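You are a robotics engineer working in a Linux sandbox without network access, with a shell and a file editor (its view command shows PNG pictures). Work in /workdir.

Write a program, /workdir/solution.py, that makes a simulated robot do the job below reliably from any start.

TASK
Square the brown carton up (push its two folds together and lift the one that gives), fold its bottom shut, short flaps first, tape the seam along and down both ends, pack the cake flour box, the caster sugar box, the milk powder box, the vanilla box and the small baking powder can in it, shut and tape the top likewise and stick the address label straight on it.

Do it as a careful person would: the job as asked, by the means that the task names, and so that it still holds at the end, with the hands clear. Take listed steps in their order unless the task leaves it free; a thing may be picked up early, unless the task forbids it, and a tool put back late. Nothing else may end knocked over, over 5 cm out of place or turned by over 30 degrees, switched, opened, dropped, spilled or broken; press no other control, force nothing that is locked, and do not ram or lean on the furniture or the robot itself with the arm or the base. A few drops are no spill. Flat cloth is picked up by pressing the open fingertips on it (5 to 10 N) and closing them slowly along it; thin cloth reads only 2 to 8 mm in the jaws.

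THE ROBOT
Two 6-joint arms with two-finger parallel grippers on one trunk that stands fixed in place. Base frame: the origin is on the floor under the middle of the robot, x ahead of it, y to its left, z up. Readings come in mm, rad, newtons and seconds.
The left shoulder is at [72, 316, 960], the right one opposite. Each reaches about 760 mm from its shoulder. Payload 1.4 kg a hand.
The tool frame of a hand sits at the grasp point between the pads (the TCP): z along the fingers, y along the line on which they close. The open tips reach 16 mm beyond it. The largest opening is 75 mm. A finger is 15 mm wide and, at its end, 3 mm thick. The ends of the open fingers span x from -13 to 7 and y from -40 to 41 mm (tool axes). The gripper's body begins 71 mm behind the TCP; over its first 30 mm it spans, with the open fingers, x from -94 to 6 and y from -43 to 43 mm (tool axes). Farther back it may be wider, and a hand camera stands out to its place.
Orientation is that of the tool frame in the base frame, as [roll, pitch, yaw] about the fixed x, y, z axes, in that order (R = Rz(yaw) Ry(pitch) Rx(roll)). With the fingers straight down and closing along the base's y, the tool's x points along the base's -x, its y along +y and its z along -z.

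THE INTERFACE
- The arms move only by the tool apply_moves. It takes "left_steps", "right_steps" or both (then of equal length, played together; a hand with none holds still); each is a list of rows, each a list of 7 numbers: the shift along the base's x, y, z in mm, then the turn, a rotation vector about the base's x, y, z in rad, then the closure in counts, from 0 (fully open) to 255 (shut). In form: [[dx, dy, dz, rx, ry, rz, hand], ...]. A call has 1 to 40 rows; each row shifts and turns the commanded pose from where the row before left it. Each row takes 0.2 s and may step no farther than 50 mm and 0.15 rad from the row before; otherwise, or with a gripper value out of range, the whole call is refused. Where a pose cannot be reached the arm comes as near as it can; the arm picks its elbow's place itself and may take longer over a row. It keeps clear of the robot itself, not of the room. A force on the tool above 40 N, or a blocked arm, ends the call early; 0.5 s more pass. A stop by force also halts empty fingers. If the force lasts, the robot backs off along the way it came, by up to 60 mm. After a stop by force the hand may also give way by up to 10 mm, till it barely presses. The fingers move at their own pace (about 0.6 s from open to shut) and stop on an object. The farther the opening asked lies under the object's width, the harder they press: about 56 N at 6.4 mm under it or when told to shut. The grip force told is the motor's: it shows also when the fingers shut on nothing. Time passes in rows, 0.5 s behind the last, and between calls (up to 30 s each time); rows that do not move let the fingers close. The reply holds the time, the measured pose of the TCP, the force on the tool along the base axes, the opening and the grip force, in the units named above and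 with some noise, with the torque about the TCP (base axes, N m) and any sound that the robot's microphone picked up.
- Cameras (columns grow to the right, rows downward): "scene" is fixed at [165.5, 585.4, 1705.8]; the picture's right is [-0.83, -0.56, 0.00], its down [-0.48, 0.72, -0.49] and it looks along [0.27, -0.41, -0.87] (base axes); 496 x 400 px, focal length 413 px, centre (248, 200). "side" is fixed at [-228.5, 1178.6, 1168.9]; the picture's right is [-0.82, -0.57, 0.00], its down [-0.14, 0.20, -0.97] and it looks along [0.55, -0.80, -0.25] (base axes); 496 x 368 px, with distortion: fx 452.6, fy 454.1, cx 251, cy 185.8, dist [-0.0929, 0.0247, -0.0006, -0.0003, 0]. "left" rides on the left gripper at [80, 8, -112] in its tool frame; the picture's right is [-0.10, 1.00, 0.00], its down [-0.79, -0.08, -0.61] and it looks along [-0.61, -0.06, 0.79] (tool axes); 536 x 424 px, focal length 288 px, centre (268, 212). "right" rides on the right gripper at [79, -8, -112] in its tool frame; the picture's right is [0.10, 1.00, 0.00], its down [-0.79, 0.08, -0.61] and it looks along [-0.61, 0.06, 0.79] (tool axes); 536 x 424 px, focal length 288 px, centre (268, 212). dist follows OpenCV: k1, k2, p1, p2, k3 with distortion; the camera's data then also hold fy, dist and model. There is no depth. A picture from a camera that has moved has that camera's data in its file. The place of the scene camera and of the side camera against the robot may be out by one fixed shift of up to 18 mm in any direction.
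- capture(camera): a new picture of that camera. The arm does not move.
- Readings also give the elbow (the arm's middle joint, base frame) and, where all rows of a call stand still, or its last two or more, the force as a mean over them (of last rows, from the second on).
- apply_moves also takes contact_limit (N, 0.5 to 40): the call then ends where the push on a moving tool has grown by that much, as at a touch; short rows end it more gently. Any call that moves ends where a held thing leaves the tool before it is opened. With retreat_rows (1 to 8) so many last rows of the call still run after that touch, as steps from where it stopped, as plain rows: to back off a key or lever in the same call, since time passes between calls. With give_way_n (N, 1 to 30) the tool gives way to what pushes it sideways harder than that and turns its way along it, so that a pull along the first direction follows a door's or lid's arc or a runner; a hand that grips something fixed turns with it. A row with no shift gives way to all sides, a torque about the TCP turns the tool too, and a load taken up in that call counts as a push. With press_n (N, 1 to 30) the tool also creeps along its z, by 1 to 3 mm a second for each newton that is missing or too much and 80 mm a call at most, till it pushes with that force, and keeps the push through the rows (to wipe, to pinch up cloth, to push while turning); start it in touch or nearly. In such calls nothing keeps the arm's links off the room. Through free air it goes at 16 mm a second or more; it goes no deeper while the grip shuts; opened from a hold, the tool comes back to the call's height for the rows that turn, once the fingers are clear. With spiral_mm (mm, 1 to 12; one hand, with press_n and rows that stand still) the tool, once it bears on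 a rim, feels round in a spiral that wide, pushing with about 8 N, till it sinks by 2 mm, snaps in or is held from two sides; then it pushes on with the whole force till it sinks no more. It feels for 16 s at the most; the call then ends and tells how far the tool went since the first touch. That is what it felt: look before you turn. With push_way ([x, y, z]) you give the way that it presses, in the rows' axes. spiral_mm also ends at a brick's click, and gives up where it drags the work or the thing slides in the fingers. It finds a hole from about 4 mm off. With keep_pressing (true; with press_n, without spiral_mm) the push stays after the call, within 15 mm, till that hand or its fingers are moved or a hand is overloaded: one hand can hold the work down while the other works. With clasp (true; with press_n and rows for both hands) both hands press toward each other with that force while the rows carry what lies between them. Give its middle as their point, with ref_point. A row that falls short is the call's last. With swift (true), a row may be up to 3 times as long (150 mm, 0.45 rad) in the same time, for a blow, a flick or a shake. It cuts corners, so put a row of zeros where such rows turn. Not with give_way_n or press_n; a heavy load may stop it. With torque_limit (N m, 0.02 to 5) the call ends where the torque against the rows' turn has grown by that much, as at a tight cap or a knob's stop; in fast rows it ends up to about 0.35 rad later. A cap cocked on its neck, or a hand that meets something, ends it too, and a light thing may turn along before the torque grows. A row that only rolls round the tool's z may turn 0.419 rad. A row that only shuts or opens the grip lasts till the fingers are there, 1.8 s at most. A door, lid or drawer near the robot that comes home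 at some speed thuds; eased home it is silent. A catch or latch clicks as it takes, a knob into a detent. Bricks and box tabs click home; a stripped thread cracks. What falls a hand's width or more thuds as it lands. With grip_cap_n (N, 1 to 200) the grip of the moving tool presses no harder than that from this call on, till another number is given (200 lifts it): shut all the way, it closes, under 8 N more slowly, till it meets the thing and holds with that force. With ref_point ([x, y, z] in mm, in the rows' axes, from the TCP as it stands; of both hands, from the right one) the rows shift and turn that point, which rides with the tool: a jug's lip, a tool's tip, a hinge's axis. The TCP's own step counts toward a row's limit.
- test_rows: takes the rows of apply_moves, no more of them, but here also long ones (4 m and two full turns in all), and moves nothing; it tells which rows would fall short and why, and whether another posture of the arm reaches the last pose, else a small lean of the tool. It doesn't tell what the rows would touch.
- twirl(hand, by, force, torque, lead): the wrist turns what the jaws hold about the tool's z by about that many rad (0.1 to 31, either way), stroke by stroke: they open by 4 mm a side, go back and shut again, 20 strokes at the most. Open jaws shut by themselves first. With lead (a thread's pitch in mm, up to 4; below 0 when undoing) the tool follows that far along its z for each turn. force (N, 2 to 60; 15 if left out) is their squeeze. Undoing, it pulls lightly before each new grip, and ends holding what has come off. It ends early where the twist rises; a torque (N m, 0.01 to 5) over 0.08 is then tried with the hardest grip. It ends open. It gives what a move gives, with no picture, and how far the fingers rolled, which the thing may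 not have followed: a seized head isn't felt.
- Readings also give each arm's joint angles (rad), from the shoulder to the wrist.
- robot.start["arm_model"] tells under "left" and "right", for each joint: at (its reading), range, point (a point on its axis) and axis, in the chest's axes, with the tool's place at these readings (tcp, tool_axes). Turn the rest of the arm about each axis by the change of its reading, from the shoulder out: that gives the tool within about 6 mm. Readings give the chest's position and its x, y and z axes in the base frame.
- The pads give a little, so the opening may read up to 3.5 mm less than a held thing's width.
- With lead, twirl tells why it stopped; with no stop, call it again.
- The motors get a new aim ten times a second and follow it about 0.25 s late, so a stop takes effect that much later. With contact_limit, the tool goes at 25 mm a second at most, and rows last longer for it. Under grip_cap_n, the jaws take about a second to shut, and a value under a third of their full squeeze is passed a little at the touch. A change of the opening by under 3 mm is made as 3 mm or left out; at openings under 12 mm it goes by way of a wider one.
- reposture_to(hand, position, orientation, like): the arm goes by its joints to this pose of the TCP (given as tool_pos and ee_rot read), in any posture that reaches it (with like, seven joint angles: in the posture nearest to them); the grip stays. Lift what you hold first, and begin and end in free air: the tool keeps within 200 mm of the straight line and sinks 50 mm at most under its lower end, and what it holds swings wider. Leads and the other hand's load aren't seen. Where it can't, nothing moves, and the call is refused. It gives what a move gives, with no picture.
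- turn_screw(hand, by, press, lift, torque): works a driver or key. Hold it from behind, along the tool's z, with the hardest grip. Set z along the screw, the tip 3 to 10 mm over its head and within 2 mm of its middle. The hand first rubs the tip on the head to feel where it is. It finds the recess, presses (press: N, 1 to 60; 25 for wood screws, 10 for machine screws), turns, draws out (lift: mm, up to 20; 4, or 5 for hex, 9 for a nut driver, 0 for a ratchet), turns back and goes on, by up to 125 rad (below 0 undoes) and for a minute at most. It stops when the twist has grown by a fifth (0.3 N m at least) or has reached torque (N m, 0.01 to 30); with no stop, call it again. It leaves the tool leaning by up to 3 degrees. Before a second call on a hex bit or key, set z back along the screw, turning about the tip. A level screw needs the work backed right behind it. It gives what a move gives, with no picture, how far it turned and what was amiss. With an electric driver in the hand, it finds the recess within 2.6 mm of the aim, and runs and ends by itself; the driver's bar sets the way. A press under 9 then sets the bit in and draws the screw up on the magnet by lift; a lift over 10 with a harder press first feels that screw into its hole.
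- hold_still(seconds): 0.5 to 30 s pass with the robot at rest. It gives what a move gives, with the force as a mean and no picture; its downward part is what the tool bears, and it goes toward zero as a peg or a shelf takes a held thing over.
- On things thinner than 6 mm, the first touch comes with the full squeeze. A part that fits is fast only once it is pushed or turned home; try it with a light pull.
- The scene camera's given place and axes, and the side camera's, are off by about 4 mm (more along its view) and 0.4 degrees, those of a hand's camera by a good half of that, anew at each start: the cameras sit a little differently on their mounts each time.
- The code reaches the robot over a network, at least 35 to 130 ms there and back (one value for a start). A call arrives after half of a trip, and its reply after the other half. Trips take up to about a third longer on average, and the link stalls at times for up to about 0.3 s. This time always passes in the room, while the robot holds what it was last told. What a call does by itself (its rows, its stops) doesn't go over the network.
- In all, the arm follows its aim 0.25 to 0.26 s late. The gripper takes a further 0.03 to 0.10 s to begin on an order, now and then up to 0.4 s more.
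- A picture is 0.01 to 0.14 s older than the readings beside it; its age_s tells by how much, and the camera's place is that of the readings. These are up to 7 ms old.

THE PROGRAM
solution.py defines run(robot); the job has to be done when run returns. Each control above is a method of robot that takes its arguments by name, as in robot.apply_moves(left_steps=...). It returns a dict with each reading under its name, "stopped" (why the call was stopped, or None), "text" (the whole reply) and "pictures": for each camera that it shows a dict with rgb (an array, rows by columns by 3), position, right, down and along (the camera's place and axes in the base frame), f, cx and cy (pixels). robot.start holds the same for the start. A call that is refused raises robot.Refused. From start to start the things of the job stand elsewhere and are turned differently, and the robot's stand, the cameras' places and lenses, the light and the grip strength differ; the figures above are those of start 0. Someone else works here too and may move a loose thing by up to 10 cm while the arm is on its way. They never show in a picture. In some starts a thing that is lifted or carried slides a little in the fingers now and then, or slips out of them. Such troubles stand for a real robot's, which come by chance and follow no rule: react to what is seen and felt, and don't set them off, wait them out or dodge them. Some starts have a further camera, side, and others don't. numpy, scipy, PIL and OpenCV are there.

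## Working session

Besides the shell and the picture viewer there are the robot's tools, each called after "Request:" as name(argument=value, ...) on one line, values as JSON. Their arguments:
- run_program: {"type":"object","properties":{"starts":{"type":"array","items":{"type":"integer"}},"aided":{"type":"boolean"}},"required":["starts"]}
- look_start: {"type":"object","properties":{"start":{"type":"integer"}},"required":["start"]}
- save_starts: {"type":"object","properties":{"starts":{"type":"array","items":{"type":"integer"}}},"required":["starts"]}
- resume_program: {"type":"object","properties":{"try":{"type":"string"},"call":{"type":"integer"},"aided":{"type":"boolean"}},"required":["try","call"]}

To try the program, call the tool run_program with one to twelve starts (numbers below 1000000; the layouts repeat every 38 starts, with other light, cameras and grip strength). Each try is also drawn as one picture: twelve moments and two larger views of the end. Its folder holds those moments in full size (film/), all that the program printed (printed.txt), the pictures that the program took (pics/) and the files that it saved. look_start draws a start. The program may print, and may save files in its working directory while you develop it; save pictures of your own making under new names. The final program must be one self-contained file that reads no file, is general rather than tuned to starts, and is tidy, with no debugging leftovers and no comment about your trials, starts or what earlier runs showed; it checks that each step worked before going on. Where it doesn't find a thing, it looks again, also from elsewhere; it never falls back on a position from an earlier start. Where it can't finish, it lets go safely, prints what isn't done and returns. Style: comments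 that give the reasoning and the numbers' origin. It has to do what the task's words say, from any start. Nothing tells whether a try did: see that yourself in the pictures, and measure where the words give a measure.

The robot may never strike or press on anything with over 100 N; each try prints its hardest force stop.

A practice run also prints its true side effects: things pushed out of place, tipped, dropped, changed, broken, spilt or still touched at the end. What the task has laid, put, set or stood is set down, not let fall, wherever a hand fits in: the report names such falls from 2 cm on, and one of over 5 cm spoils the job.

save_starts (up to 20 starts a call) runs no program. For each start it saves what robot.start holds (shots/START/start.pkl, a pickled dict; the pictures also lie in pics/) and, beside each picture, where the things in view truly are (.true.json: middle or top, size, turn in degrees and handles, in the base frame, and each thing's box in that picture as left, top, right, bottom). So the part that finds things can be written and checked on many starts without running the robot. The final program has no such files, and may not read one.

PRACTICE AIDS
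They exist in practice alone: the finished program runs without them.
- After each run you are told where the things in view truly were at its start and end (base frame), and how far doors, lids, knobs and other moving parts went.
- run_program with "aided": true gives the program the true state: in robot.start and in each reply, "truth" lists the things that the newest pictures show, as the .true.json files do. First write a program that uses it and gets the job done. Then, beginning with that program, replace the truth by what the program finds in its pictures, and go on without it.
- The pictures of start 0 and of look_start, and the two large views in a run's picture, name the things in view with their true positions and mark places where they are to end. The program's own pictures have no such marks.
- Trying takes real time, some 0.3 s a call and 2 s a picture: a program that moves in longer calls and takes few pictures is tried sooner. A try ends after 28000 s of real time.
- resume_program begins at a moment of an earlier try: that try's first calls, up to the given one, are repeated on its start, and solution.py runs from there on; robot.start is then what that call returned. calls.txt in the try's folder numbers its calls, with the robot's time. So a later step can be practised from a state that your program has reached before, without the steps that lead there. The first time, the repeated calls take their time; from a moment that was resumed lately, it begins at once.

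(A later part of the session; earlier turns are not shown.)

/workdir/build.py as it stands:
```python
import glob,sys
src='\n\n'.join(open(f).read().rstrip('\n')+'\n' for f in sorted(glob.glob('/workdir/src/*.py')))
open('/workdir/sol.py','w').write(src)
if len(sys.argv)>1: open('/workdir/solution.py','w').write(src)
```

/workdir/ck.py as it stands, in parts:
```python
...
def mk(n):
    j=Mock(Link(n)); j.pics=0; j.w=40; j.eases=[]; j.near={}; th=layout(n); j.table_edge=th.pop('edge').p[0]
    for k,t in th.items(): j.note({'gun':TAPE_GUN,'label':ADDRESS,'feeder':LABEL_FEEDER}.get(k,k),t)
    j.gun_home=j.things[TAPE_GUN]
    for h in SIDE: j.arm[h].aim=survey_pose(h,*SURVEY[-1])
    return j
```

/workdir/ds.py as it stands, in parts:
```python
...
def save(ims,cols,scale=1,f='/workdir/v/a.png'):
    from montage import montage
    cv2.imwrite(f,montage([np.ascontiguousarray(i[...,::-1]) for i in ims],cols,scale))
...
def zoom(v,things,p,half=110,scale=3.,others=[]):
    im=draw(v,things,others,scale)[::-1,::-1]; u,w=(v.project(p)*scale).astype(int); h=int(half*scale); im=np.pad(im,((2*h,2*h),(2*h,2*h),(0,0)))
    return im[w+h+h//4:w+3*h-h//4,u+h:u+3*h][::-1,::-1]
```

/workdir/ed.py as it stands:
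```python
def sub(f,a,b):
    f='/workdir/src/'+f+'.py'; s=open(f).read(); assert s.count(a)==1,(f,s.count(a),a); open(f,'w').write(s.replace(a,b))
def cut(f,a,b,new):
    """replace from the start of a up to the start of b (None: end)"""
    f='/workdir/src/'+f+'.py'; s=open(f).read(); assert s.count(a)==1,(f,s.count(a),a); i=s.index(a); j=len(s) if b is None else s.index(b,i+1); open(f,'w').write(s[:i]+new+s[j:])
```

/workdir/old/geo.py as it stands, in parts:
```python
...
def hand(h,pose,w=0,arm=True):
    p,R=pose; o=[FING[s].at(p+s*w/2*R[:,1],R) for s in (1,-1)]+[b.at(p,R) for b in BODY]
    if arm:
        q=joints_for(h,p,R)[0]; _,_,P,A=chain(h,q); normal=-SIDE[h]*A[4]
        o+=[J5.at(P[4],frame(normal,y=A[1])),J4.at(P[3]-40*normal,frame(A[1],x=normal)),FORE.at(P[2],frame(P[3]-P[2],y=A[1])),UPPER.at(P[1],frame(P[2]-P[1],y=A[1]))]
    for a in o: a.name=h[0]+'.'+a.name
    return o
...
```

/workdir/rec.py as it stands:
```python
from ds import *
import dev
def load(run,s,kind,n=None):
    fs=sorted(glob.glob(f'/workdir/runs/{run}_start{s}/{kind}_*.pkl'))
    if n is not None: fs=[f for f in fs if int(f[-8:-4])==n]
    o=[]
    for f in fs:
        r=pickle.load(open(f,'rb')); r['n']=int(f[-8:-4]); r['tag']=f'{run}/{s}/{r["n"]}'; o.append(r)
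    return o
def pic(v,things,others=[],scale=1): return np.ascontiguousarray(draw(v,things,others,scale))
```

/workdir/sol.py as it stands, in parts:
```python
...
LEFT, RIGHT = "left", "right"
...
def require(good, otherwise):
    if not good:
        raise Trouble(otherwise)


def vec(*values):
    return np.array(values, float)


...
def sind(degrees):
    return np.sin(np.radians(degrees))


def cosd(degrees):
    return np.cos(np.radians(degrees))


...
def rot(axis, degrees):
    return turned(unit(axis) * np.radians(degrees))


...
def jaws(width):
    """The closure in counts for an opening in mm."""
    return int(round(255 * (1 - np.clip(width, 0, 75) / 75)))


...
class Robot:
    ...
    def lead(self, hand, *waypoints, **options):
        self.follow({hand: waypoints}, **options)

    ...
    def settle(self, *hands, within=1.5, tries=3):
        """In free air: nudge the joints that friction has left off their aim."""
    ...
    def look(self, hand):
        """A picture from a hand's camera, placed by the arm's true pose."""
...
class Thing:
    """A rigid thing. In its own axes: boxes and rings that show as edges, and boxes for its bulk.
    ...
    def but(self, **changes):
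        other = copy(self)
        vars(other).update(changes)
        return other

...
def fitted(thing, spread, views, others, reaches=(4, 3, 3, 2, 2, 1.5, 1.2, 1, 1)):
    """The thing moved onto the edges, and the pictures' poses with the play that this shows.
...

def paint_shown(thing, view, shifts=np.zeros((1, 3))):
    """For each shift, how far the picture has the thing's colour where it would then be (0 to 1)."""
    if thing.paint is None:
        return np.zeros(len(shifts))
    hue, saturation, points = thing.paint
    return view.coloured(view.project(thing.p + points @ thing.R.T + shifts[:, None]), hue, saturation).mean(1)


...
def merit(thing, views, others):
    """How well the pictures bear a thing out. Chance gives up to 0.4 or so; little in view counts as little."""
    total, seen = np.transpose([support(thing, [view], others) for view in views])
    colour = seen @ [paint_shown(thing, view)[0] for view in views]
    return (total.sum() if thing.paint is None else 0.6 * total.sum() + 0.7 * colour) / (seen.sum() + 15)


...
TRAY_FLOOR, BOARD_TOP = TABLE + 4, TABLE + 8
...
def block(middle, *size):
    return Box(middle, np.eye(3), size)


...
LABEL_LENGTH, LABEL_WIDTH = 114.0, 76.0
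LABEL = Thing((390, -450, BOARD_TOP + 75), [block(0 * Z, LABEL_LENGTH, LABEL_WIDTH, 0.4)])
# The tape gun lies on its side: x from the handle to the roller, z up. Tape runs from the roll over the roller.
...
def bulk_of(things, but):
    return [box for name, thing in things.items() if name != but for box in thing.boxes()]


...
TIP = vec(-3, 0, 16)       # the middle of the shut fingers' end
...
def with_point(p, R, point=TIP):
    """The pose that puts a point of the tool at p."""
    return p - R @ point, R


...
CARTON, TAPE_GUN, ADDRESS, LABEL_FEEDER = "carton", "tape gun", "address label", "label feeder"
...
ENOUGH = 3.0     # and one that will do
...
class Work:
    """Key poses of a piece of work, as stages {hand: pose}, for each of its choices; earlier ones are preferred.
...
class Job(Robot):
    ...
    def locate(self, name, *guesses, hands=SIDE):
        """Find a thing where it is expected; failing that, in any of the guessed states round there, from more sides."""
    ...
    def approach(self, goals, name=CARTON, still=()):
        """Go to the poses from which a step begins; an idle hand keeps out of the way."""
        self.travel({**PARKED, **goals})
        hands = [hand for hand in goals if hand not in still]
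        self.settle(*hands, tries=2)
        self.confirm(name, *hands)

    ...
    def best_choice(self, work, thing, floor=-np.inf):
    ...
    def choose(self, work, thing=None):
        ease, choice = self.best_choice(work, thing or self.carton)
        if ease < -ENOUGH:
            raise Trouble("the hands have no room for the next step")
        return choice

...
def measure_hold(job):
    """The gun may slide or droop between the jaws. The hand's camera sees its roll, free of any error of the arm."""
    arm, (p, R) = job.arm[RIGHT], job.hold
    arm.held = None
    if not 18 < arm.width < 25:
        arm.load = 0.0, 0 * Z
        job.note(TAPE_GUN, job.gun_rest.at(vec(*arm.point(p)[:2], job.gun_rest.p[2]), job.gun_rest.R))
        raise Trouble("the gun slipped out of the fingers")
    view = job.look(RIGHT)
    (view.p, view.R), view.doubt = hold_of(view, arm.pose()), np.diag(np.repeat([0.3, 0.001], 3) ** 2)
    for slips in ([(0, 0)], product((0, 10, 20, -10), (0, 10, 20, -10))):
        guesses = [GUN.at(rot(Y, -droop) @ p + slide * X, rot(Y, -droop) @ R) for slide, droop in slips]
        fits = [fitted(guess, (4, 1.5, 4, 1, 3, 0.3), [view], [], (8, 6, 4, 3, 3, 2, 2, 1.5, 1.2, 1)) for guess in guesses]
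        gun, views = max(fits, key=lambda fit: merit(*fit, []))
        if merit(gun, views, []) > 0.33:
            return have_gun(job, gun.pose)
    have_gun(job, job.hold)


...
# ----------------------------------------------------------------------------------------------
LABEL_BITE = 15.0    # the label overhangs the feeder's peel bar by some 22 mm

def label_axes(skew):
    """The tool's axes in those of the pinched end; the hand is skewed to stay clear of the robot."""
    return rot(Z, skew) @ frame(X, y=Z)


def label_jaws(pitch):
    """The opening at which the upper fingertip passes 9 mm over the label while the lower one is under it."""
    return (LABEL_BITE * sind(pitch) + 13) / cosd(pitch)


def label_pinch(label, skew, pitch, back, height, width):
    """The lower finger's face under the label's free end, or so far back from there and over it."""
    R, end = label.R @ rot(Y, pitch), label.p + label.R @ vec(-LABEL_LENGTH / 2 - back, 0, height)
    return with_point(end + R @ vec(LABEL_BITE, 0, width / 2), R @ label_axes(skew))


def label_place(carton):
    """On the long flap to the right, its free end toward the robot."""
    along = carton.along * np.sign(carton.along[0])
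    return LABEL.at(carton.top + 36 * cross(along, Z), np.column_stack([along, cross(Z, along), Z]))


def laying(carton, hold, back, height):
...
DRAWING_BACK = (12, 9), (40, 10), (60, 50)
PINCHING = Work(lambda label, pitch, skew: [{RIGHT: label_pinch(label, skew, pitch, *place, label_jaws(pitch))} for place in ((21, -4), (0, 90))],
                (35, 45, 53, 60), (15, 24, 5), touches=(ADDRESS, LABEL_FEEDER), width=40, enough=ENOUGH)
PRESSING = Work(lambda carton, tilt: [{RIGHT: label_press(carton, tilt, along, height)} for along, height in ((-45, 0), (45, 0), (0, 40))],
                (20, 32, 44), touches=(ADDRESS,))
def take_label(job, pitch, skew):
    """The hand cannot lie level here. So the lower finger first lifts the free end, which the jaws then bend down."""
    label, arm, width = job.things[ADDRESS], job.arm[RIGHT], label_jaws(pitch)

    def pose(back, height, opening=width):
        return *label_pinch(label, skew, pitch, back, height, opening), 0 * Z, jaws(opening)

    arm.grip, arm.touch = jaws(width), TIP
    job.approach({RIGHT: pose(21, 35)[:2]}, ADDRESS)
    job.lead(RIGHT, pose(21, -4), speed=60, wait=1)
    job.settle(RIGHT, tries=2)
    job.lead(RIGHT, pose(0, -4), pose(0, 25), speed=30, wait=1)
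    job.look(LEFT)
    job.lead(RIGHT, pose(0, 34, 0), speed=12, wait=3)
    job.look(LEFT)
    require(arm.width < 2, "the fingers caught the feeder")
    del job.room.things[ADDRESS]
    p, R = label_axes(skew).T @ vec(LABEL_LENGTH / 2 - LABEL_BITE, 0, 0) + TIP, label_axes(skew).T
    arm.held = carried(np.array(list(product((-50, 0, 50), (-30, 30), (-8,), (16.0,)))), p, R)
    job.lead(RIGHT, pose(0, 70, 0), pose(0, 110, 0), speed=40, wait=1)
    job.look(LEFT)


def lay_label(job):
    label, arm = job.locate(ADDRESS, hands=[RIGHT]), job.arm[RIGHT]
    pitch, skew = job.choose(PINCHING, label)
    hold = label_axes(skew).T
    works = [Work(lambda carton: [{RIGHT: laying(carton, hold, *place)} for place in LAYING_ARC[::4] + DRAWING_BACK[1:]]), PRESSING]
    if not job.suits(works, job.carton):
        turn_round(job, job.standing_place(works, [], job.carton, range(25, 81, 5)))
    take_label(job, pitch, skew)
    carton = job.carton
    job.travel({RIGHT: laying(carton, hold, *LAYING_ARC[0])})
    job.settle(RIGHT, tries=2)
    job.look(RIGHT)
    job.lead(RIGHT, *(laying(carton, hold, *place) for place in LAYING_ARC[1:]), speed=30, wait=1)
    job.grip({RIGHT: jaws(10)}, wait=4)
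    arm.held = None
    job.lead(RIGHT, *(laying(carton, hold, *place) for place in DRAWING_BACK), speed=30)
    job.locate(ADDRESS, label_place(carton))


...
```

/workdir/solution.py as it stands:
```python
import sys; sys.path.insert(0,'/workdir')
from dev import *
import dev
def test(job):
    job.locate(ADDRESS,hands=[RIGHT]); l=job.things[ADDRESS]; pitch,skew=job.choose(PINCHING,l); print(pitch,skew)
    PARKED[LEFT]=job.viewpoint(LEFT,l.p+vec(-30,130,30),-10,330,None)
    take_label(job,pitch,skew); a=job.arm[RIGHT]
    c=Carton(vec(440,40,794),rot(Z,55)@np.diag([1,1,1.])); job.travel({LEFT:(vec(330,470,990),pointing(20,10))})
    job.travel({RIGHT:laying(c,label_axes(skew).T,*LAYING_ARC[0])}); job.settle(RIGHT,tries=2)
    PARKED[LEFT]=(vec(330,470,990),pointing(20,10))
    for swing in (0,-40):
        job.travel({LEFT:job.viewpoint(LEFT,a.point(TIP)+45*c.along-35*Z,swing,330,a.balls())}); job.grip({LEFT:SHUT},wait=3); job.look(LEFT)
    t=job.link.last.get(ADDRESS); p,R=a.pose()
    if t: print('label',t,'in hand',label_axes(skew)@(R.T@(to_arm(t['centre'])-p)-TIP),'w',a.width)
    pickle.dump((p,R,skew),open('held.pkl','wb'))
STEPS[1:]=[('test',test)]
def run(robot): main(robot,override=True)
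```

Request:
run_program(starts=[1,20,7,36], aided=true)

```text
start 1: the program ran to its end; ended at 88 s after 38 calls; force stops 0; side effects: none; picture: runs/073_start1/film.png
truly, at the start (base frame, mm): brown carton middle [369.0, 136.0, 742.0], turned -78.0 degrees; cake flour box middle [316.0, 605.0, 764.0], turned 9.0 degrees; brown carton inside top [326.0, 127.0, 818.0], turned -78.0 degrees; caster sugar box middle [329.0, 521.0, 761.0], turned 9.0 degrees; milk powder box middle [296.0, 438.0, 759.0], turned 9.0 degrees; vanilla box middle [312.0, 371.0, 758.0], turned 9.0 degrees; small baking powder can middle [403.0, 421.0, 764.0], turned 9.0 degrees; address label middle [306.0, -392.0, 823.0], turned -92.0 degrees; brown carton back bottom flap middle [314.0, -29.0, 751.0], turned to 0.0 degrees (shut 90.0, open 0.0); brown carton front bottom flap middle [282.0, 117.0, 742.0], turned to 0.0 degrees (shut 90.0, open 0.0); brown carton back wall middle [401.0, -10.0, 751.0], turned to 178.0 degrees (shut 90.0, open 0.0); brown carton left bottom flap middle [279.0, 152.0, 748.0], turned to 0.0 degrees (shut 90.0, open 0.0); brown carton left wall middle [362.0, 170.0, 748.0], turned to 2.0 degrees (shut 90.0, open 0.0); white goods tray middle [333.0, 496.0, 746.0], turned 9.0 degrees; brown carton back top flap middle [488.0, 8.0, 751.0], turned to -0.0 degrees (shut 90.0, open 0.0); brown carton front top flap middle [456.0, 155.0, 742.0], turned to 0.0 degrees (shut 90.0, open 0.0)
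truly, at the end (base frame, mm): brown carton middle [369.0, 136.0, 742.0], turned -78.0 degrees; cake flour box middle [316.0, 605.0, 764.0], turned 9.0 degrees; brown carton inside top [326.0, 127.0, 818.0], turned -78.0 degrees; caster sugar box middle [329.0, 521.0, 761.0], turned 9.0 degrees; milk powder box middle [296.0, 438.0, 759.0], turned 9.0 degrees; vanilla box middle [312.0, 371.0, 758.0], turned 9.0 degrees; small baking powder can middle [403.0, 421.0, 764.0], turned 9.0 degrees; address label middle [306.0, -392.0, 823.0], turned -92.0 degrees; white goods tray middle [333.0, 496.0, 746.0], turned 9.0 degrees; label feeder middle [332.0, -393.0, 785.0], turned -92.0 degrees; tape board middle [393.0, -322.0, 744.0], turned -92.0 degrees; red tape gun middle [399.0, -247.0, 777.0], turned -2.0 degrees; brown carton left wall middle [362.0, 170.0, 748.0], turned to 2.0 degrees (shut 90.0, open 0.0); checked tea towel middle [607.0, 624.0, 762.0], its own corners [[524.0, 696.0, 745.0], [524.0, 563.0, 745.0], [680.0, 556.0, 780.0], [650.0, 696.0, 746.0]], 21% lying open; brown carton left top flap middle [445.0, 188.0, 748.0], turned to 0.0 degrees (shut 90.0, open 0.0); small blue tray middle [605.0, 625.0, 760.0], turned -90.0 degrees
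truly, parts that move: brown carton back bottom flap turns from 90 (shut) to 0 (open) degrees: 0 at the start, 0 to 0 on the way, 0 at the end; brown carton front bottom flap turns from 90 (shut) to 0 (open) degrees: 0 at the start, 0 to 0 on the way, 0 at the end; brown carton back wall turns from 90 (shut) to 0 (open) degrees: 178 at the start, 178 to 178 on the way, 178 at the end; brown carton left bottom flap turns from 90 (shut) to 0 (open) degrees: 0 at the start, 0 to 0 on the way, 0 at the end; brown carton left wall turns from 90 (shut) to 0 (open) degrees: 2 at the start, 2 to 2 on the way, 2 at the end; brown carton back top flap turns from 90 (shut) to 0 (open) degrees: -0 at the start, -0 to -0 on the way, -0 at the end; brown carton front top flap turns from 90 (shut) to 0 (open) degrees: 0 at the start, 0 to 0 on the way, 0 at the end; brown carton left top flap turns from 90 (shut) to 0 (open) degrees: 0 at the start, 0 to 0 on the way, 0 at the end

start 20: the program ran to its end; ended at 126 s after 59 calls; force stops 0; side effects: none; picture: runs/073_start20/film.png
truly, at the start (base frame, mm): brown carton middle [415.0, 173.0, 742.0], turned -100.0 degrees; cake flour box middle [505.0, 425.0, 764.0], turned -90.0 degrees; brown carton inside top [371.0, 180.0, 818.0], turned -100.0 degrees; caster sugar box middle [420.0, 425.0, 761.0], turned -90.0 degrees; milk powder box middle [343.0, 470.0, 759.0], turned -90.0 degrees; vanilla box middle [275.0, 465.0, 758.0], turned -90.0 degrees; small baking powder can middle [310.0, 367.0, 764.0], turned -90.0 degrees; address label middle [320.0, -359.0, 823.0], turned -90.0 degrees; brown carton back bottom flap middle [303.0, 40.0, 751.0], turned to 0.0 degrees (shut 90.0, open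 0.0); brown carton back wall middle [390.0, 25.0, 751.0], turned to 178.0 degrees (shut 90.0, open 0.0); white goods tray middle [395.0, 425.0, 746.0], turned -90.0 degrees; brown carton left bottom flap middle [337.0, 222.0, 748.0], turned to 0.0 degrees (shut 90.0, open 0.0); brown carton front bottom flap middle [328.0, 188.0, 742.0], turned to 0.0 degrees (shut 90.0, open 0.0); brown carton back top flap middle [478.0, 11.0, 751.0], turned to 0.0 degrees (shut 90.0, open 0.0); brown carton left wall middle [421.0, 208.0, 748.0], turned to 2.0 degrees (shut 90.0, open 0.0); brown carton front top flap middle [503.0, 158.0, 742.0], turned to 0.0 degrees (shut 90.0, open 0.0)
truly, at the end (base frame, mm): brown carton middle [415.0, 173.0, 742.0], turned -100.0 degrees; cake flour box middle [505.0, 425.0, 764.0], turned -90.0 degrees; brown carton inside top [371.0, 180.0, 818.0], turned -100.0 degrees; caster sugar box middle [420.0, 425.0, 761.0], turned -90.0 degrees; milk powder box middle [343.0, 470.0, 759.0], turned -90.0 degrees; vanilla box middle [275.0, 465.0, 758.0], turned -90.0 degrees; small baking powder can middle [310.0, 367.0, 764.0], turned -90.0 degrees; address label middle [320.0, -359.0, 823.0], turned -90.0 degrees; brown carton back top flap middle [478.0, 11.0, 751.0], turned to 0.0 degrees (shut 90.0, open 0.0); brown carton back wall middle [390.0, 25.0, 751.0], turned to 178.0 degrees (shut 90.0, open 0.0); red tape gun middle [409.0, -212.0, 777.0], turned 0.0 degrees; brown carton back bottom flap middle [303.0, 40.0, 751.0], turned to 0.0 degrees (shut 90.0, open 0.0); brown carton front top flap middle [503.0, 158.0, 742.0], turned to 0.0 degrees (shut 90.0, open 0.0); carton leaflet middle [705.0, 85.0, 873.0], turned -90.0 degrees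; brown carton left top flap middle [505.0, 194.0, 748.0], turned to 0.0 degrees (shut 90.0, open 0.0); brown carton left wall middle [421.0, 208.0, 748.0], turned to 2.0 degrees (shut 90.0, open 0.0)
truly, parts that move: brown carton back bottom flap turns from 90 (shut) to 0 (open) degrees: 0 at the start, 0 to 0 on the way, 0 at the end; brown carton back wall turns from 90 (shut) to 0 (open) degrees: 178 at the start, 178 to 178 on the way, 178 at the end; brown carton left bottom flap turns from 90 (shut) to 0 (open) degrees: 0 at the start, 0 to 0 on the way, 0 at the end; brown carton front bottom flap turns from 90 (shut) to 0 (open) degrees: 0 at the start, 0 to 0 on the way, 0 at the end; brown carton back top flap turns from 90 (shut) to 0 (open) degrees: 0 at the start, 0 to 0 on the way, 0 at the end; brown carton left wall turns from 90 (shut) to 0 (open) degrees: 2 at the start, 2 to 2 on the way, 2 at the end; brown carton front top flap turns from 90 (shut) to 0 (open) degrees: 0 at the start, 0 to 0 on the way, 0 at the end; brown carton left top flap turns from 90 (shut) to 0 (open) degrees: 0 at the start, 0 to 0 on the way, 0 at the end

start 7: the program ran to its end; ended at 122 s after 58 calls; force stops 0; side effects: none; picture: runs/073_start7/film.png
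truly, at the start (base frame, mm): brown carton middle [445.0, 136.0, 742.0], turned -93.0 degrees; cake flour box middle [555.0, 425.0, 764.0], turned -90.0 degrees; brown carton inside top [401.0, 139.0, 818.0], turned -93.0 degrees; caster sugar box middle [470.0, 425.0, 761.0], turned -90.0 degrees; milk powder box middle [393.0, 470.0, 759.0], turned -90.0 degrees; vanilla box middle [325.0, 465.0, 758.0], turned -90.0 degrees; small baking powder can middle [360.0, 367.0, 764.0], turned -90.0 degrees; address label middle [344.0, -357.0, 823.0], turned -91.0 degrees; label feeder middle [370.0, -358.0, 785.0], turned -91.0 degrees; tape board middle [431.0, -287.0, 744.0], turned -91.0 degrees; white goods tray middle [445.0, 425.0, 746.0], turned -90.0 degrees; red tape gun middle [436.0, -212.0, 777.0], turned -1.0 degrees; brown carton left bottom flap middle [362.0, 176.0, 748.0], turned to 0.0 degrees (shut 90.0, open 0.0); brown carton left wall middle [447.0, 171.0, 748.0], turned to 2.0 degrees (shut 90.0, open 0.0); brown carton front bottom flap middle [357.0, 141.0, 742.0], turned to 0.0 degrees (shut 90.0, open 0.0); brown carton right bottom flap middle [351.0, -44.0, 744.0], turned to -0.0 degrees (shut 90.0, open 0.0)
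truly, at the end (base frame, mm): brown carton middle [445.0, 136.0, 742.0], turned -93.0 degrees; cake flour box middle [555.0, 425.0, 764.0], turned -90.0 degrees; brown carton inside top [401.0, 139.0, 818.0], turned -93.0 degrees; caster sugar box middle [470.0, 425.0, 761.0], turned -90.0 degrees; milk powder box middle [393.0, 470.0, 759.0], turned -90.0 degrees; vanilla box middle [325.0, 465.0, 758.0], turned -90.0 degrees; small baking powder can middle [360.0, 367.0, 764.0], turned -90.0 degrees; address label middle [344.0, -357.0, 823.0], turned -91.0 degrees; brown carton back wall middle [437.0, -13.0, 751.0], turned to 178.0 degrees (shut 90.0, open 0.0); brown carton back top flap middle [526.0, -18.0, 751.0], turned to 0.0 degrees (shut 90.0, open 0.0); brown carton back bottom flap middle [349.0, -9.0, 751.0], turned to 0.0 degrees (shut 90.0, open 0.0); brown carton front top flap middle [534.0, 132.0, 742.0], turned to 0.0 degrees (shut 90.0, open 0.0); red tape gun middle [436.0, -212.0, 777.0], turned -1.0 degrees; brown carton left wall middle [447.0, 171.0, 748.0], turned to 2.0 degrees (shut 90.0, open 0.0); brown carton front bottom flap middle [357.0, 141.0, 742.0], turned to 0.0 degrees (shut 90.0, open 0.0); brown carton left top flap middle [532.0, 167.0, 748.0], turned to 0.0 degrees (shut 90.0, open 0.0)
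truly, parts that move: brown carton left bottom flap turns from 90 (shut) to 0 (open) degrees: 0 at the start, 0 to 0 on the way, 0 at the end; brown carton left wall turns from 90 (shut) to 0 (open) degrees: 2 at the start, 2 to 2 on the way, 2 at the end; brown carton front bottom flap turns from 90 (shut) to 0 (open) degrees: 0 at the start, 0 to 0 on the way, 0 at the end; brown carton right bottom flap turns from 90 (shut) to 0 (open) degrees: -0 at the start, -0 to -0 on the way, -0 at the end; brown carton left top flap turns from 90 (shut) to 0 (open) degrees: 0 at the start, 0 to 0 on the way, 0 at the end; brown carton right wall turns from 90 (shut) to 0 (open) degrees: 2 at the start, 2 to 2 on the way, 2 at the end; brown carton back bottom flap turns from 90 (shut) to 0 (open) degrees: 0 at the start, 0 to 0 on the way, 0 at the end; brown carton front top flap turns from 90 (shut) to 0 (open) degrees: 0 at the start, 0 to 0 on the way, 0 at the end

start 36: the program ran to its end; ended at 125 s after 60 calls; force stops 0; side effects: none; picture: runs/073_start36/film.png
truly, at the start (base frame, mm): brown carton middle [423.0, 95.0, 742.0], turned -88.0 degrees; cake flour box middle [457.0, 333.0, 764.0], turned -170.0 degrees; brown carton inside top [379.0, 94.0, 818.0], turned -88.0 degrees; caster sugar box middle [442.0, 417.0, 761.0], turned -170.0 degrees; milk powder box middle [472.0, 500.0, 759.0], turned -170.0 degrees; vanilla box middle [455.0, 566.0, 758.0], turned -170.0 degrees; small baking powder can middle [365.0, 514.0, 764.0], turned -170.0 degrees; address label middle [393.0, -417.0, 823.0], turned -88.0 degrees; brown carton back bottom flap middle [338.0, -57.0, 751.0], turned to 0.0 degrees (shut 90.0, open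 0.0); brown carton front bottom flap middle [334.0, 92.0, 742.0], turned to 0.0 degrees (shut 90.0, open 0.0); brown carton left bottom flap middle [337.0, 128.0, 748.0], turned to 0.0 degrees (shut 90.0, open 0.0); brown carton back wall middle [427.0, -55.0, 751.0], turned to 178.0 degrees (shut 90.0, open 0.0); brown carton left wall middle [422.0, 130.0, 748.0], turned to 2.0 degrees (shut 90.0, open 0.0); brown carton back top flap middle [516.0, -53.0, 751.0], turned to 0.0 degrees (shut 90.0, open 0.0); brown carton front top flap middle [512.0, 97.0, 742.0], turned to 0.0 degrees (shut 90.0, open 0.0); brown carton left top flap middle [507.0, 132.0, 748.0], turned to 0.0 degrees (shut 90.0, open 0.0)
truly, at the end (base frame, mm): brown carton middle [423.0, 95.0, 742.0], turned -88.0 degrees; cake flour box middle [457.0, 333.0, 764.0], turned -170.0 degrees; brown carton inside top [379.0, 94.0, 818.0], turned -88.0 degrees; caster sugar box middle [442.0, 417.0, 761.0], turned -170.0 degrees; milk powder box middle [472.0, 500.0, 759.0], turned -170.0 degrees; vanilla box middle [455.0, 566.0, 758.0], turned -170.0 degrees; small baking powder can middle [365.0, 514.0, 764.0], turned -170.0 degrees; address label middle [393.0, -417.0, 823.0], turned -88.0 degrees; brown carton back wall middle [427.0, -55.0, 751.0], turned to 178.0 degrees (shut 90.0, open 0.0); brown carton back top flap middle [516.0, -53.0, 751.0], turned to 0.0 degrees (shut 90.0, open 0.0); brown carton front top flap middle [512.0, 97.0, 742.0], turned to 0.0 degrees (shut 90.0, open 0.0); brown carton back bottom flap middle [338.0, -57.0, 751.0], turned to 0.0 degrees (shut 90.0, open 0.0); brown carton left wall middle [422.0, 130.0, 748.0], turned to 2.0 degrees (shut 90.0, open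 0.0); brown carton left top flap middle [507.0, 132.0, 748.0], turned to 0.0 degrees (shut 90.0, open 0.0); brown carton front bottom flap middle [334.0, 92.0, 742.0], turned to 0.0 degrees (shut 90.0, open 0.0); brown carton left bottom flap middle [337.0, 128.0, 748.0], turned to 0.0 degrees (shut 90.0, open 0.0)
truly, parts that move: brown carton back bottom flap turns from 90 (shut) to 0 (open) degrees: 0 at the start, 0 to 0 on the way, 0 at the end; brown carton front bottom flap turns from 90 (shut) to 0 (open) degrees: 0 at the start, 0 to 0 on the way, 0 at the end; brown carton left bottom flap turns from 90 (shut) to 0 (open) degrees: 0 at the start, 0 to 0 on the way, 0 at the end; brown carton back wall turns from 90 (shut) to 0 (open) degrees: 178 at the start, 178 to 178 on the way, 178 at the end; brown carton left wall turns from 90 (shut) to 0 (open) degrees: 2 at the start, 2 to 2 on the way, 2 at the end; brown carton back top flap turns from 90 (shut) to 0 (open) degrees: 0 at the start, 0 to 0 on the way, 0 at the end; brown carton front top flap turns from 90 (shut) to 0 (open) degrees: 0 at the start, 0 to 0 on the way, 0 at the end; brown carton left top flap turns from 90 (shut) to 0 (open) degrees: 0 at the start, 0 to 0 on the way, 0 at the end
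```

```bash
cd /workdir && for s in 1 20 7 36; do tail -n +4 runs/073_start$s/log.txt | cut -c1-220; grep take_label runs/073_start$s/moves.txt | cut -c1-150 | sed 's/ l\[.*w[0-9.]* r\[/ r[/'; done; cat > /tmp/a.py <<'E'
from rec import *
ims=[]
for s in (20,7,36):
    for r in load('073',s,'shot')[:3]:
        v=r['views'][0]; l=r['things'][ADDRESS]; ims.append(zoom(v,[],l.p+vec(-40,0,20),70,3.5))
save(ims,3)
E
python3 - < /tmp/a.py
```

```text
#37 test:1 label (287,-399,829) az-3 m0.68/1v 0s d(-4,1,6) yaw0.3 tilt0
   low test:1 (60, 15) -5
FAILED test Trouble('the hands have no room for the next step') ['test:5', '_choose:145', 'choose:1446']
#37 test:1 label (326,-348,827) az2 m0.69/1v 0s d(-3,3,4) yaw-0.3 tilt0
45 24
label {'name': 'address label', 'centre': [320.0, -359.0, 823.0], 'size': [76.0, 114.0, 0.0], 'yaw': -90.0, 'tilt': 0, 'foot_top_z': [822.0, 824.0]} in hand [-279.9 -101.3 -253.3] w 0.0
-- test cpu 1s == ck2 call 59 t126
38 take_label:8  r[ 268 -348  859] e[-3  2 -4] r[0 1 1] F[ 0 -1  2] w34.0
42 take_label:9  r[ 270 -350  826] e[-1 -1  1] r[ 0 -1  0] F[0 0 2] w34.0
43 take_label:11  r[ 293 -351  856] e[ 1 -2  3] r[0 0 0] F[ 0  0 -2] w34.0
45 take_label:13  r[ 279 -347  853] e[-1  2  2] r[0 0 0] F[ 2 -1 -1] w0.0
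47 take_label:19  r[ 281 -351  929] e[ 1 -1  2] r[0 0 0] F[ 0  1 -2] w0.0
#37 test:1 label (326,-363,830) az-3 m0.68/1v 0s d(-5,1,7) yaw-0.6 tilt0
53 15
label {'name': 'address label', 'centre': [344.0, -357.0, 823.0], 'size': [76.0, 114.0, 0.0], 'yaw': -91.0, 'tilt': 0, 'foot_top_z': [822.0, 824.0]} in hand [-288.6 -107.8 -253.9] w 0.0
-- test cpu 1s == ck2 call 58 t122
38 take_label:8  r[ 270 -358  863] e[-3  2 -3] r[0 1 0] F[0 2 2] w41.3
41 take_label:9  r[ 274 -359  827] e[0 1 0] r[1 0 0] F[-1  0  2] w41.3
42 take_label:11  r[ 296 -362  857] e[2 0 2] r[ 0  0 -1] F[ 0  0 -3] w41.3
44 take_label:13  r[ 279 -361  853] e[1 0 1] r[0 0 0] F[ 3 -2  0] w0.0
46 take_label:19  r[ 279 -360  929] e[2 0 1] r[0 0 0] F[ 1  1 -2] w0.0
#37 test:1 label (366,-423,828) az1 m0.70/1v 0s d(-3,-2,5) yaw-0.3 tilt0
35 15
label {'name': 'address label', 'centre': [393.0, -417.0, 823.0], 'size': [76.0, 114.0, 0.0], 'yaw': -88.0, 'tilt': 0, 'foot_top_z': [822.0, 824.0]} in hand [-311.9 -170.  -266. ] w 0.0
-- test cpu 1s == ck2 call 60 t126
38 take_label:8  r[ 306 -422  863] e[-2  2 -3] r[0 1 0] F[0 0 1] w25.9
41 take_label:9  r[ 308 -422  827] e[0 2 1] r[1 0 0] F[0 0 2] w25.9
44 take_label:11  r[ 330 -423  855] e[1 0 0] r[0 0 0] F[ 0  0 -4] w25.9
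46 take_label:13  r[ 320 -423  852] e[-1  0 -2] r[0 0 0] F[ 2 -2 -2] w0.0
48 take_label:19  r[ 321 -424  929] e[-1  0 -1] r[0 0 0] F[ 2  0 -2] w0.0
```

View /workdir/v/a.png

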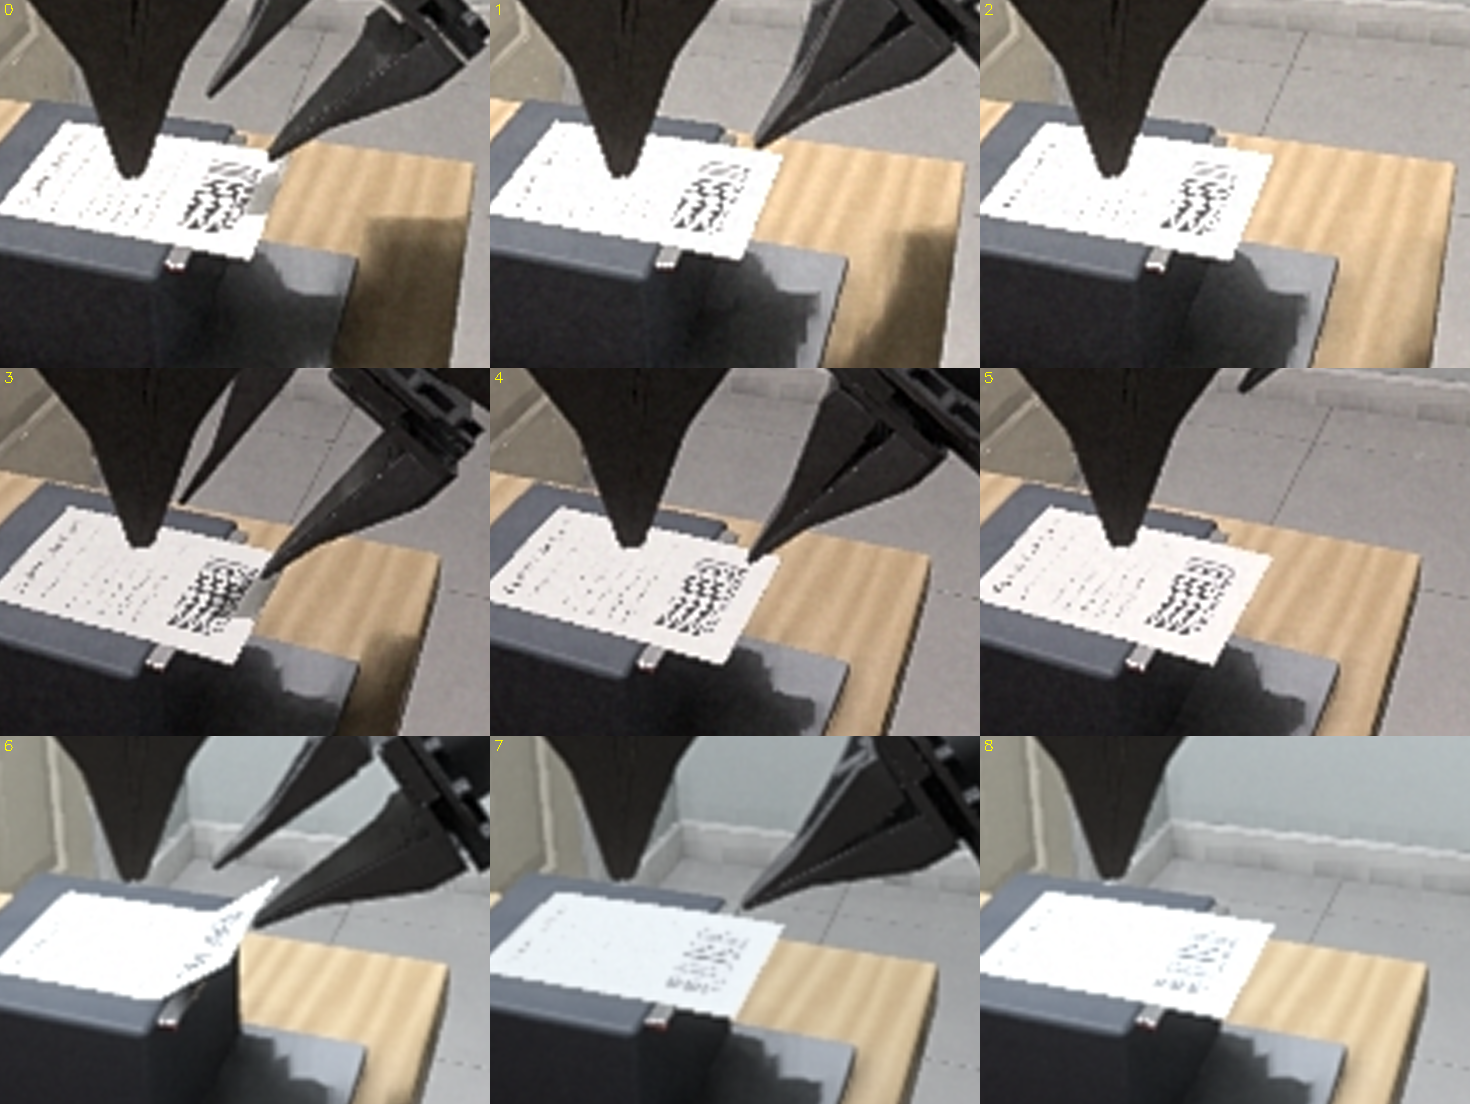

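```bash
cd /workdir && export OPENBLAS_NUM_THREADS=1 && cat > /tmp/a.py <<'E'
from rec import *
ims=[]
for s in (20,7,36,1):
    l=load('073',s,'loc')[0]; sv=load('073',s,'survey')[0]; t=l['true']; others=bulk_of(l['things'],ADDRESS)
    print(s,'survey',sv['things'][ADDRESS].p-t.p,'loc',l['result'].p-t.p,end=' ')
    a,vs=fitted(sv['things'][ADDRESS],(10,10,0,0,0,6),l['views'],others); print('fixed z',a.p-t.p,end=' ')
    for r in load('073',s,'con'):
        v=copy(r['views'][0]); v.doubt=np.diag(np.repeat([0.3, 0.001], 3) ** 2)
        a,vs=fitted(sv['things'][ADDRESS],(4,4,4,0,0,2),[v],others,(8,6,4,3,2,2,1.5,1.2)); print('close',a.p-t.p,r['merit'],merit(a,vs,others),end='')
        ims.append(pic(vs[0],[a],others))
    print()
save(ims,3)
E
python3 - < /tmp/a.py
```

```text
20 survey [-0.8  2.   4. ] loc [-2.9  3.   4.3] fixed z [-2.9  3.   4. ] close [-1.4  1.9 -1.2] [np.float64(0.5855957338818001)] 0.5830564186851472
7 survey [-0.9  1.3  5.9] loc [-5.   0.8  7.3] fixed z [-5.   0.9  5.9] close [ 1.1 -1.1  5. ] [np.float64(0.5644574443113338)] 0.6232028734941254
36 survey [-0.1 -1.4  3.7] loc [-3.4 -2.4  5.1] fixed z [-3.3 -2.2  3.7] close [ 2.  -1.9  0.3] [np.float64(0.6123994734654358)] 0.6219151403275958
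1 survey [-0.3  1.3  4.8] loc [-3.9  0.9  5.9] fixed z [-3.9  1.   4.8] 
```

View /workdir/v/a.png

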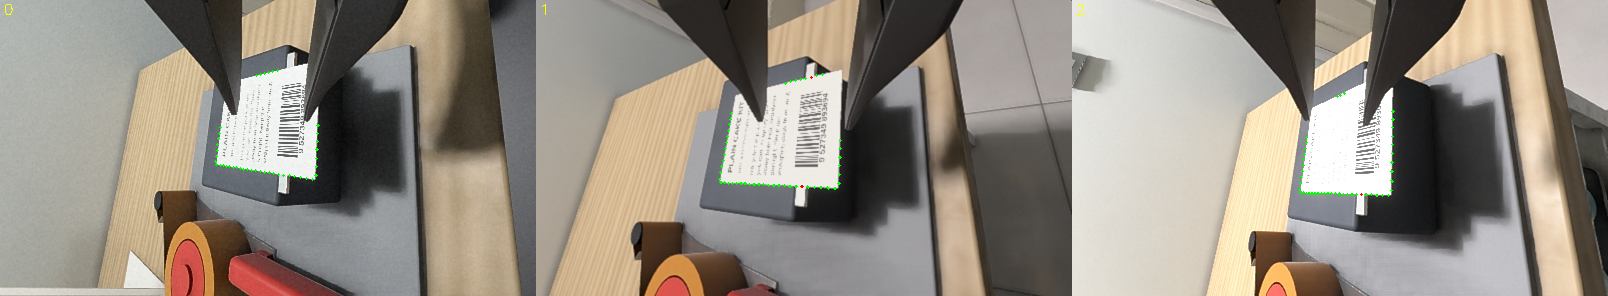

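```bash
cd /workdir && export OPENBLAS_NUM_THREADS=1 && cat > /tmp/a.py <<'E'
from ed import *
sub('m_label','LABEL_BITE = 15.0    # the label overhangs the feeder\'s peel bar by some 22 mm','LABEL_BITE = 20.0    # the label overhangs the feeder\'s peel bar by some 28 mm')
cut('m_label','def label_jaws','def label_place','''def label_jaws(pitch):
    """The opening at which the upper fingertip passes 6 mm over the label while the lower one is 4 mm under it."""
    return (LABEL_BITE * sind(pitch) + 10) / cosd(pitch)


def label_pinch(label, skew, pitch, width, bend=0.0, back=0.0, height=0.0):
    """The lower finger's face under the free end, which is bent up about the first third; or so far back from there and over it."""
    end = label.p + label.R @ (LABEL_LENGTH / 3 * vec(-0.5 - cosd(bend), 0, sind(bend)) + vec(-back, 0, height))
    R = label.R @ rot(Y, pitch)
    return with_point(end + R @ vec(LABEL_BITE, 0, width / 2), R @ label_axes(skew))


def before_label(label, pitch, skew, height):
    return label_pinch(label, skew, pitch, label_jaws(pitch), 0, LABEL_BITE * cosd(pitch) + 7, height)


''')
cut('m_label','PINCHING = ','PRESSING = ','''PINCHING = Work(lambda label, *choice: [{RIGHT: before_label(label, *choice, height)} for height in (-4, 40, 90)],
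                (35, 45, 53, 60, 65), (15, 24, 5), touches=(ADDRESS, LABEL_FEEDER), width=40, enough=2 * ENOUGH)
''')
cut('m_label','    label, arm, width = job.things[ADDRESS]','    require(arm.width < 2','''    label, arm, width = job.things[ADDRESS], job.arm[RIGHT], label_jaws(pitch)

    def pose(opening, bend, height=0.0):
        return *label_pinch(label, skew, pitch, opening, bend, 0, height), 0 * Z, jaws(opening)

    arm.grip, arm.touch = jaws(width), TIP
    job.approach({RIGHT: before_label(label, pitch, skew, 40)}, ADDRESS)
    view = job.look(RIGHT)
    view.doubt = ON_HAND
    label = fitted(label, (4, 4, 4, 0, 0, 2), [view], [], CLOSE_REACHES)[0]
    job.lead(RIGHT, before_label(label, pitch, skew, -4), speed=60, wait=1)
    job.settle(RIGHT, tries=2)
    job.lead(RIGHT, pose(width, 0, -4), speed=30, wait=1)
    job.look(LEFT)
    job.lead(RIGHT, *(pose(share * width, (1 - share) * pitch) for share in np.linspace(0.9, 0, 10)), speed=15, wait=3)
    job.look(LEFT)
''')
sub('m_label','job.lead(RIGHT, pose(0, 70, 0), pose(0, 110, 0), speed=40, wait=1)','job.lead(RIGHT, pose(0, pitch, 40), pose(0, pitch, 85), speed=40, wait=1)')
sub('m_label','label, arm = job.locate(ADDRESS, hands=[RIGHT]), job.arm[RIGHT]\n    pitch, skew = job.choose(PINCHING, label)','arm, (pitch, skew) = job.arm[RIGHT], job.choose(PINCHING, job.things[ADDRESS])')
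sub('c_sight','def paint_shown','''# For a thing close to a hand, seen by its camera: what counts is its place relative to the hand.
ON_HAND, CLOSE_REACHES = np.diag(np.repeat([0.3, 0.001], 3) ** 2), (8, 6, 4, 3, 3, 2, 2, 1.5, 1.2, 1)


def paint_shown''')
sub('j_tape',"np.diag(np.repeat([0.3, 0.001], 3) ** 2)","ON_HAND")
sub('j_tape',"(8, 6, 4, 3, 3, 2, 2, 1.5, 1.2, 1)","CLOSE_REACHES")
sub('e_things','LABEL = Thing((390, -450, BOARD_TOP + 75), [block(0 * Z, LABEL_LENGTH, LABEL_WIDTH, 0.4)])','''# Its glaring white looks larger than it is, and so nearer: the label's height is not left to the fit.
LABEL = Thing((390, -450, BOARD_TOP + 75), [block(0 * Z, LABEL_LENGTH, LABEL_WIDTH, 0.4)]).but(spread=(10, 10, 0, 0, 0, 6))''')
E
python3 - < /tmp/a.py; python3 build.py; sed -i 's/job.locate(ADDRESS,hands=\[RIGHT\]); //' solution.py;  cat > /tmp/a.py <<'E'
from ck import *
for n in (1,20,7,29,27,18,22):
    j=mk(n); l=j.things[ADDRESS]; e,c=j.best_choice(PINCHING,l); print(n,c,round(e),end=' | ')
E
python3 - < /tmp/a.py
```

```text
1 (60, 24) 7 | 20 (53, 15) 6 | 7 (45, 15) 14 | 29 (45, 15) 9 | 27 (45, 15) 12 | 18 (35, 15) 9 | 22 (35, 15) 9 | 
```

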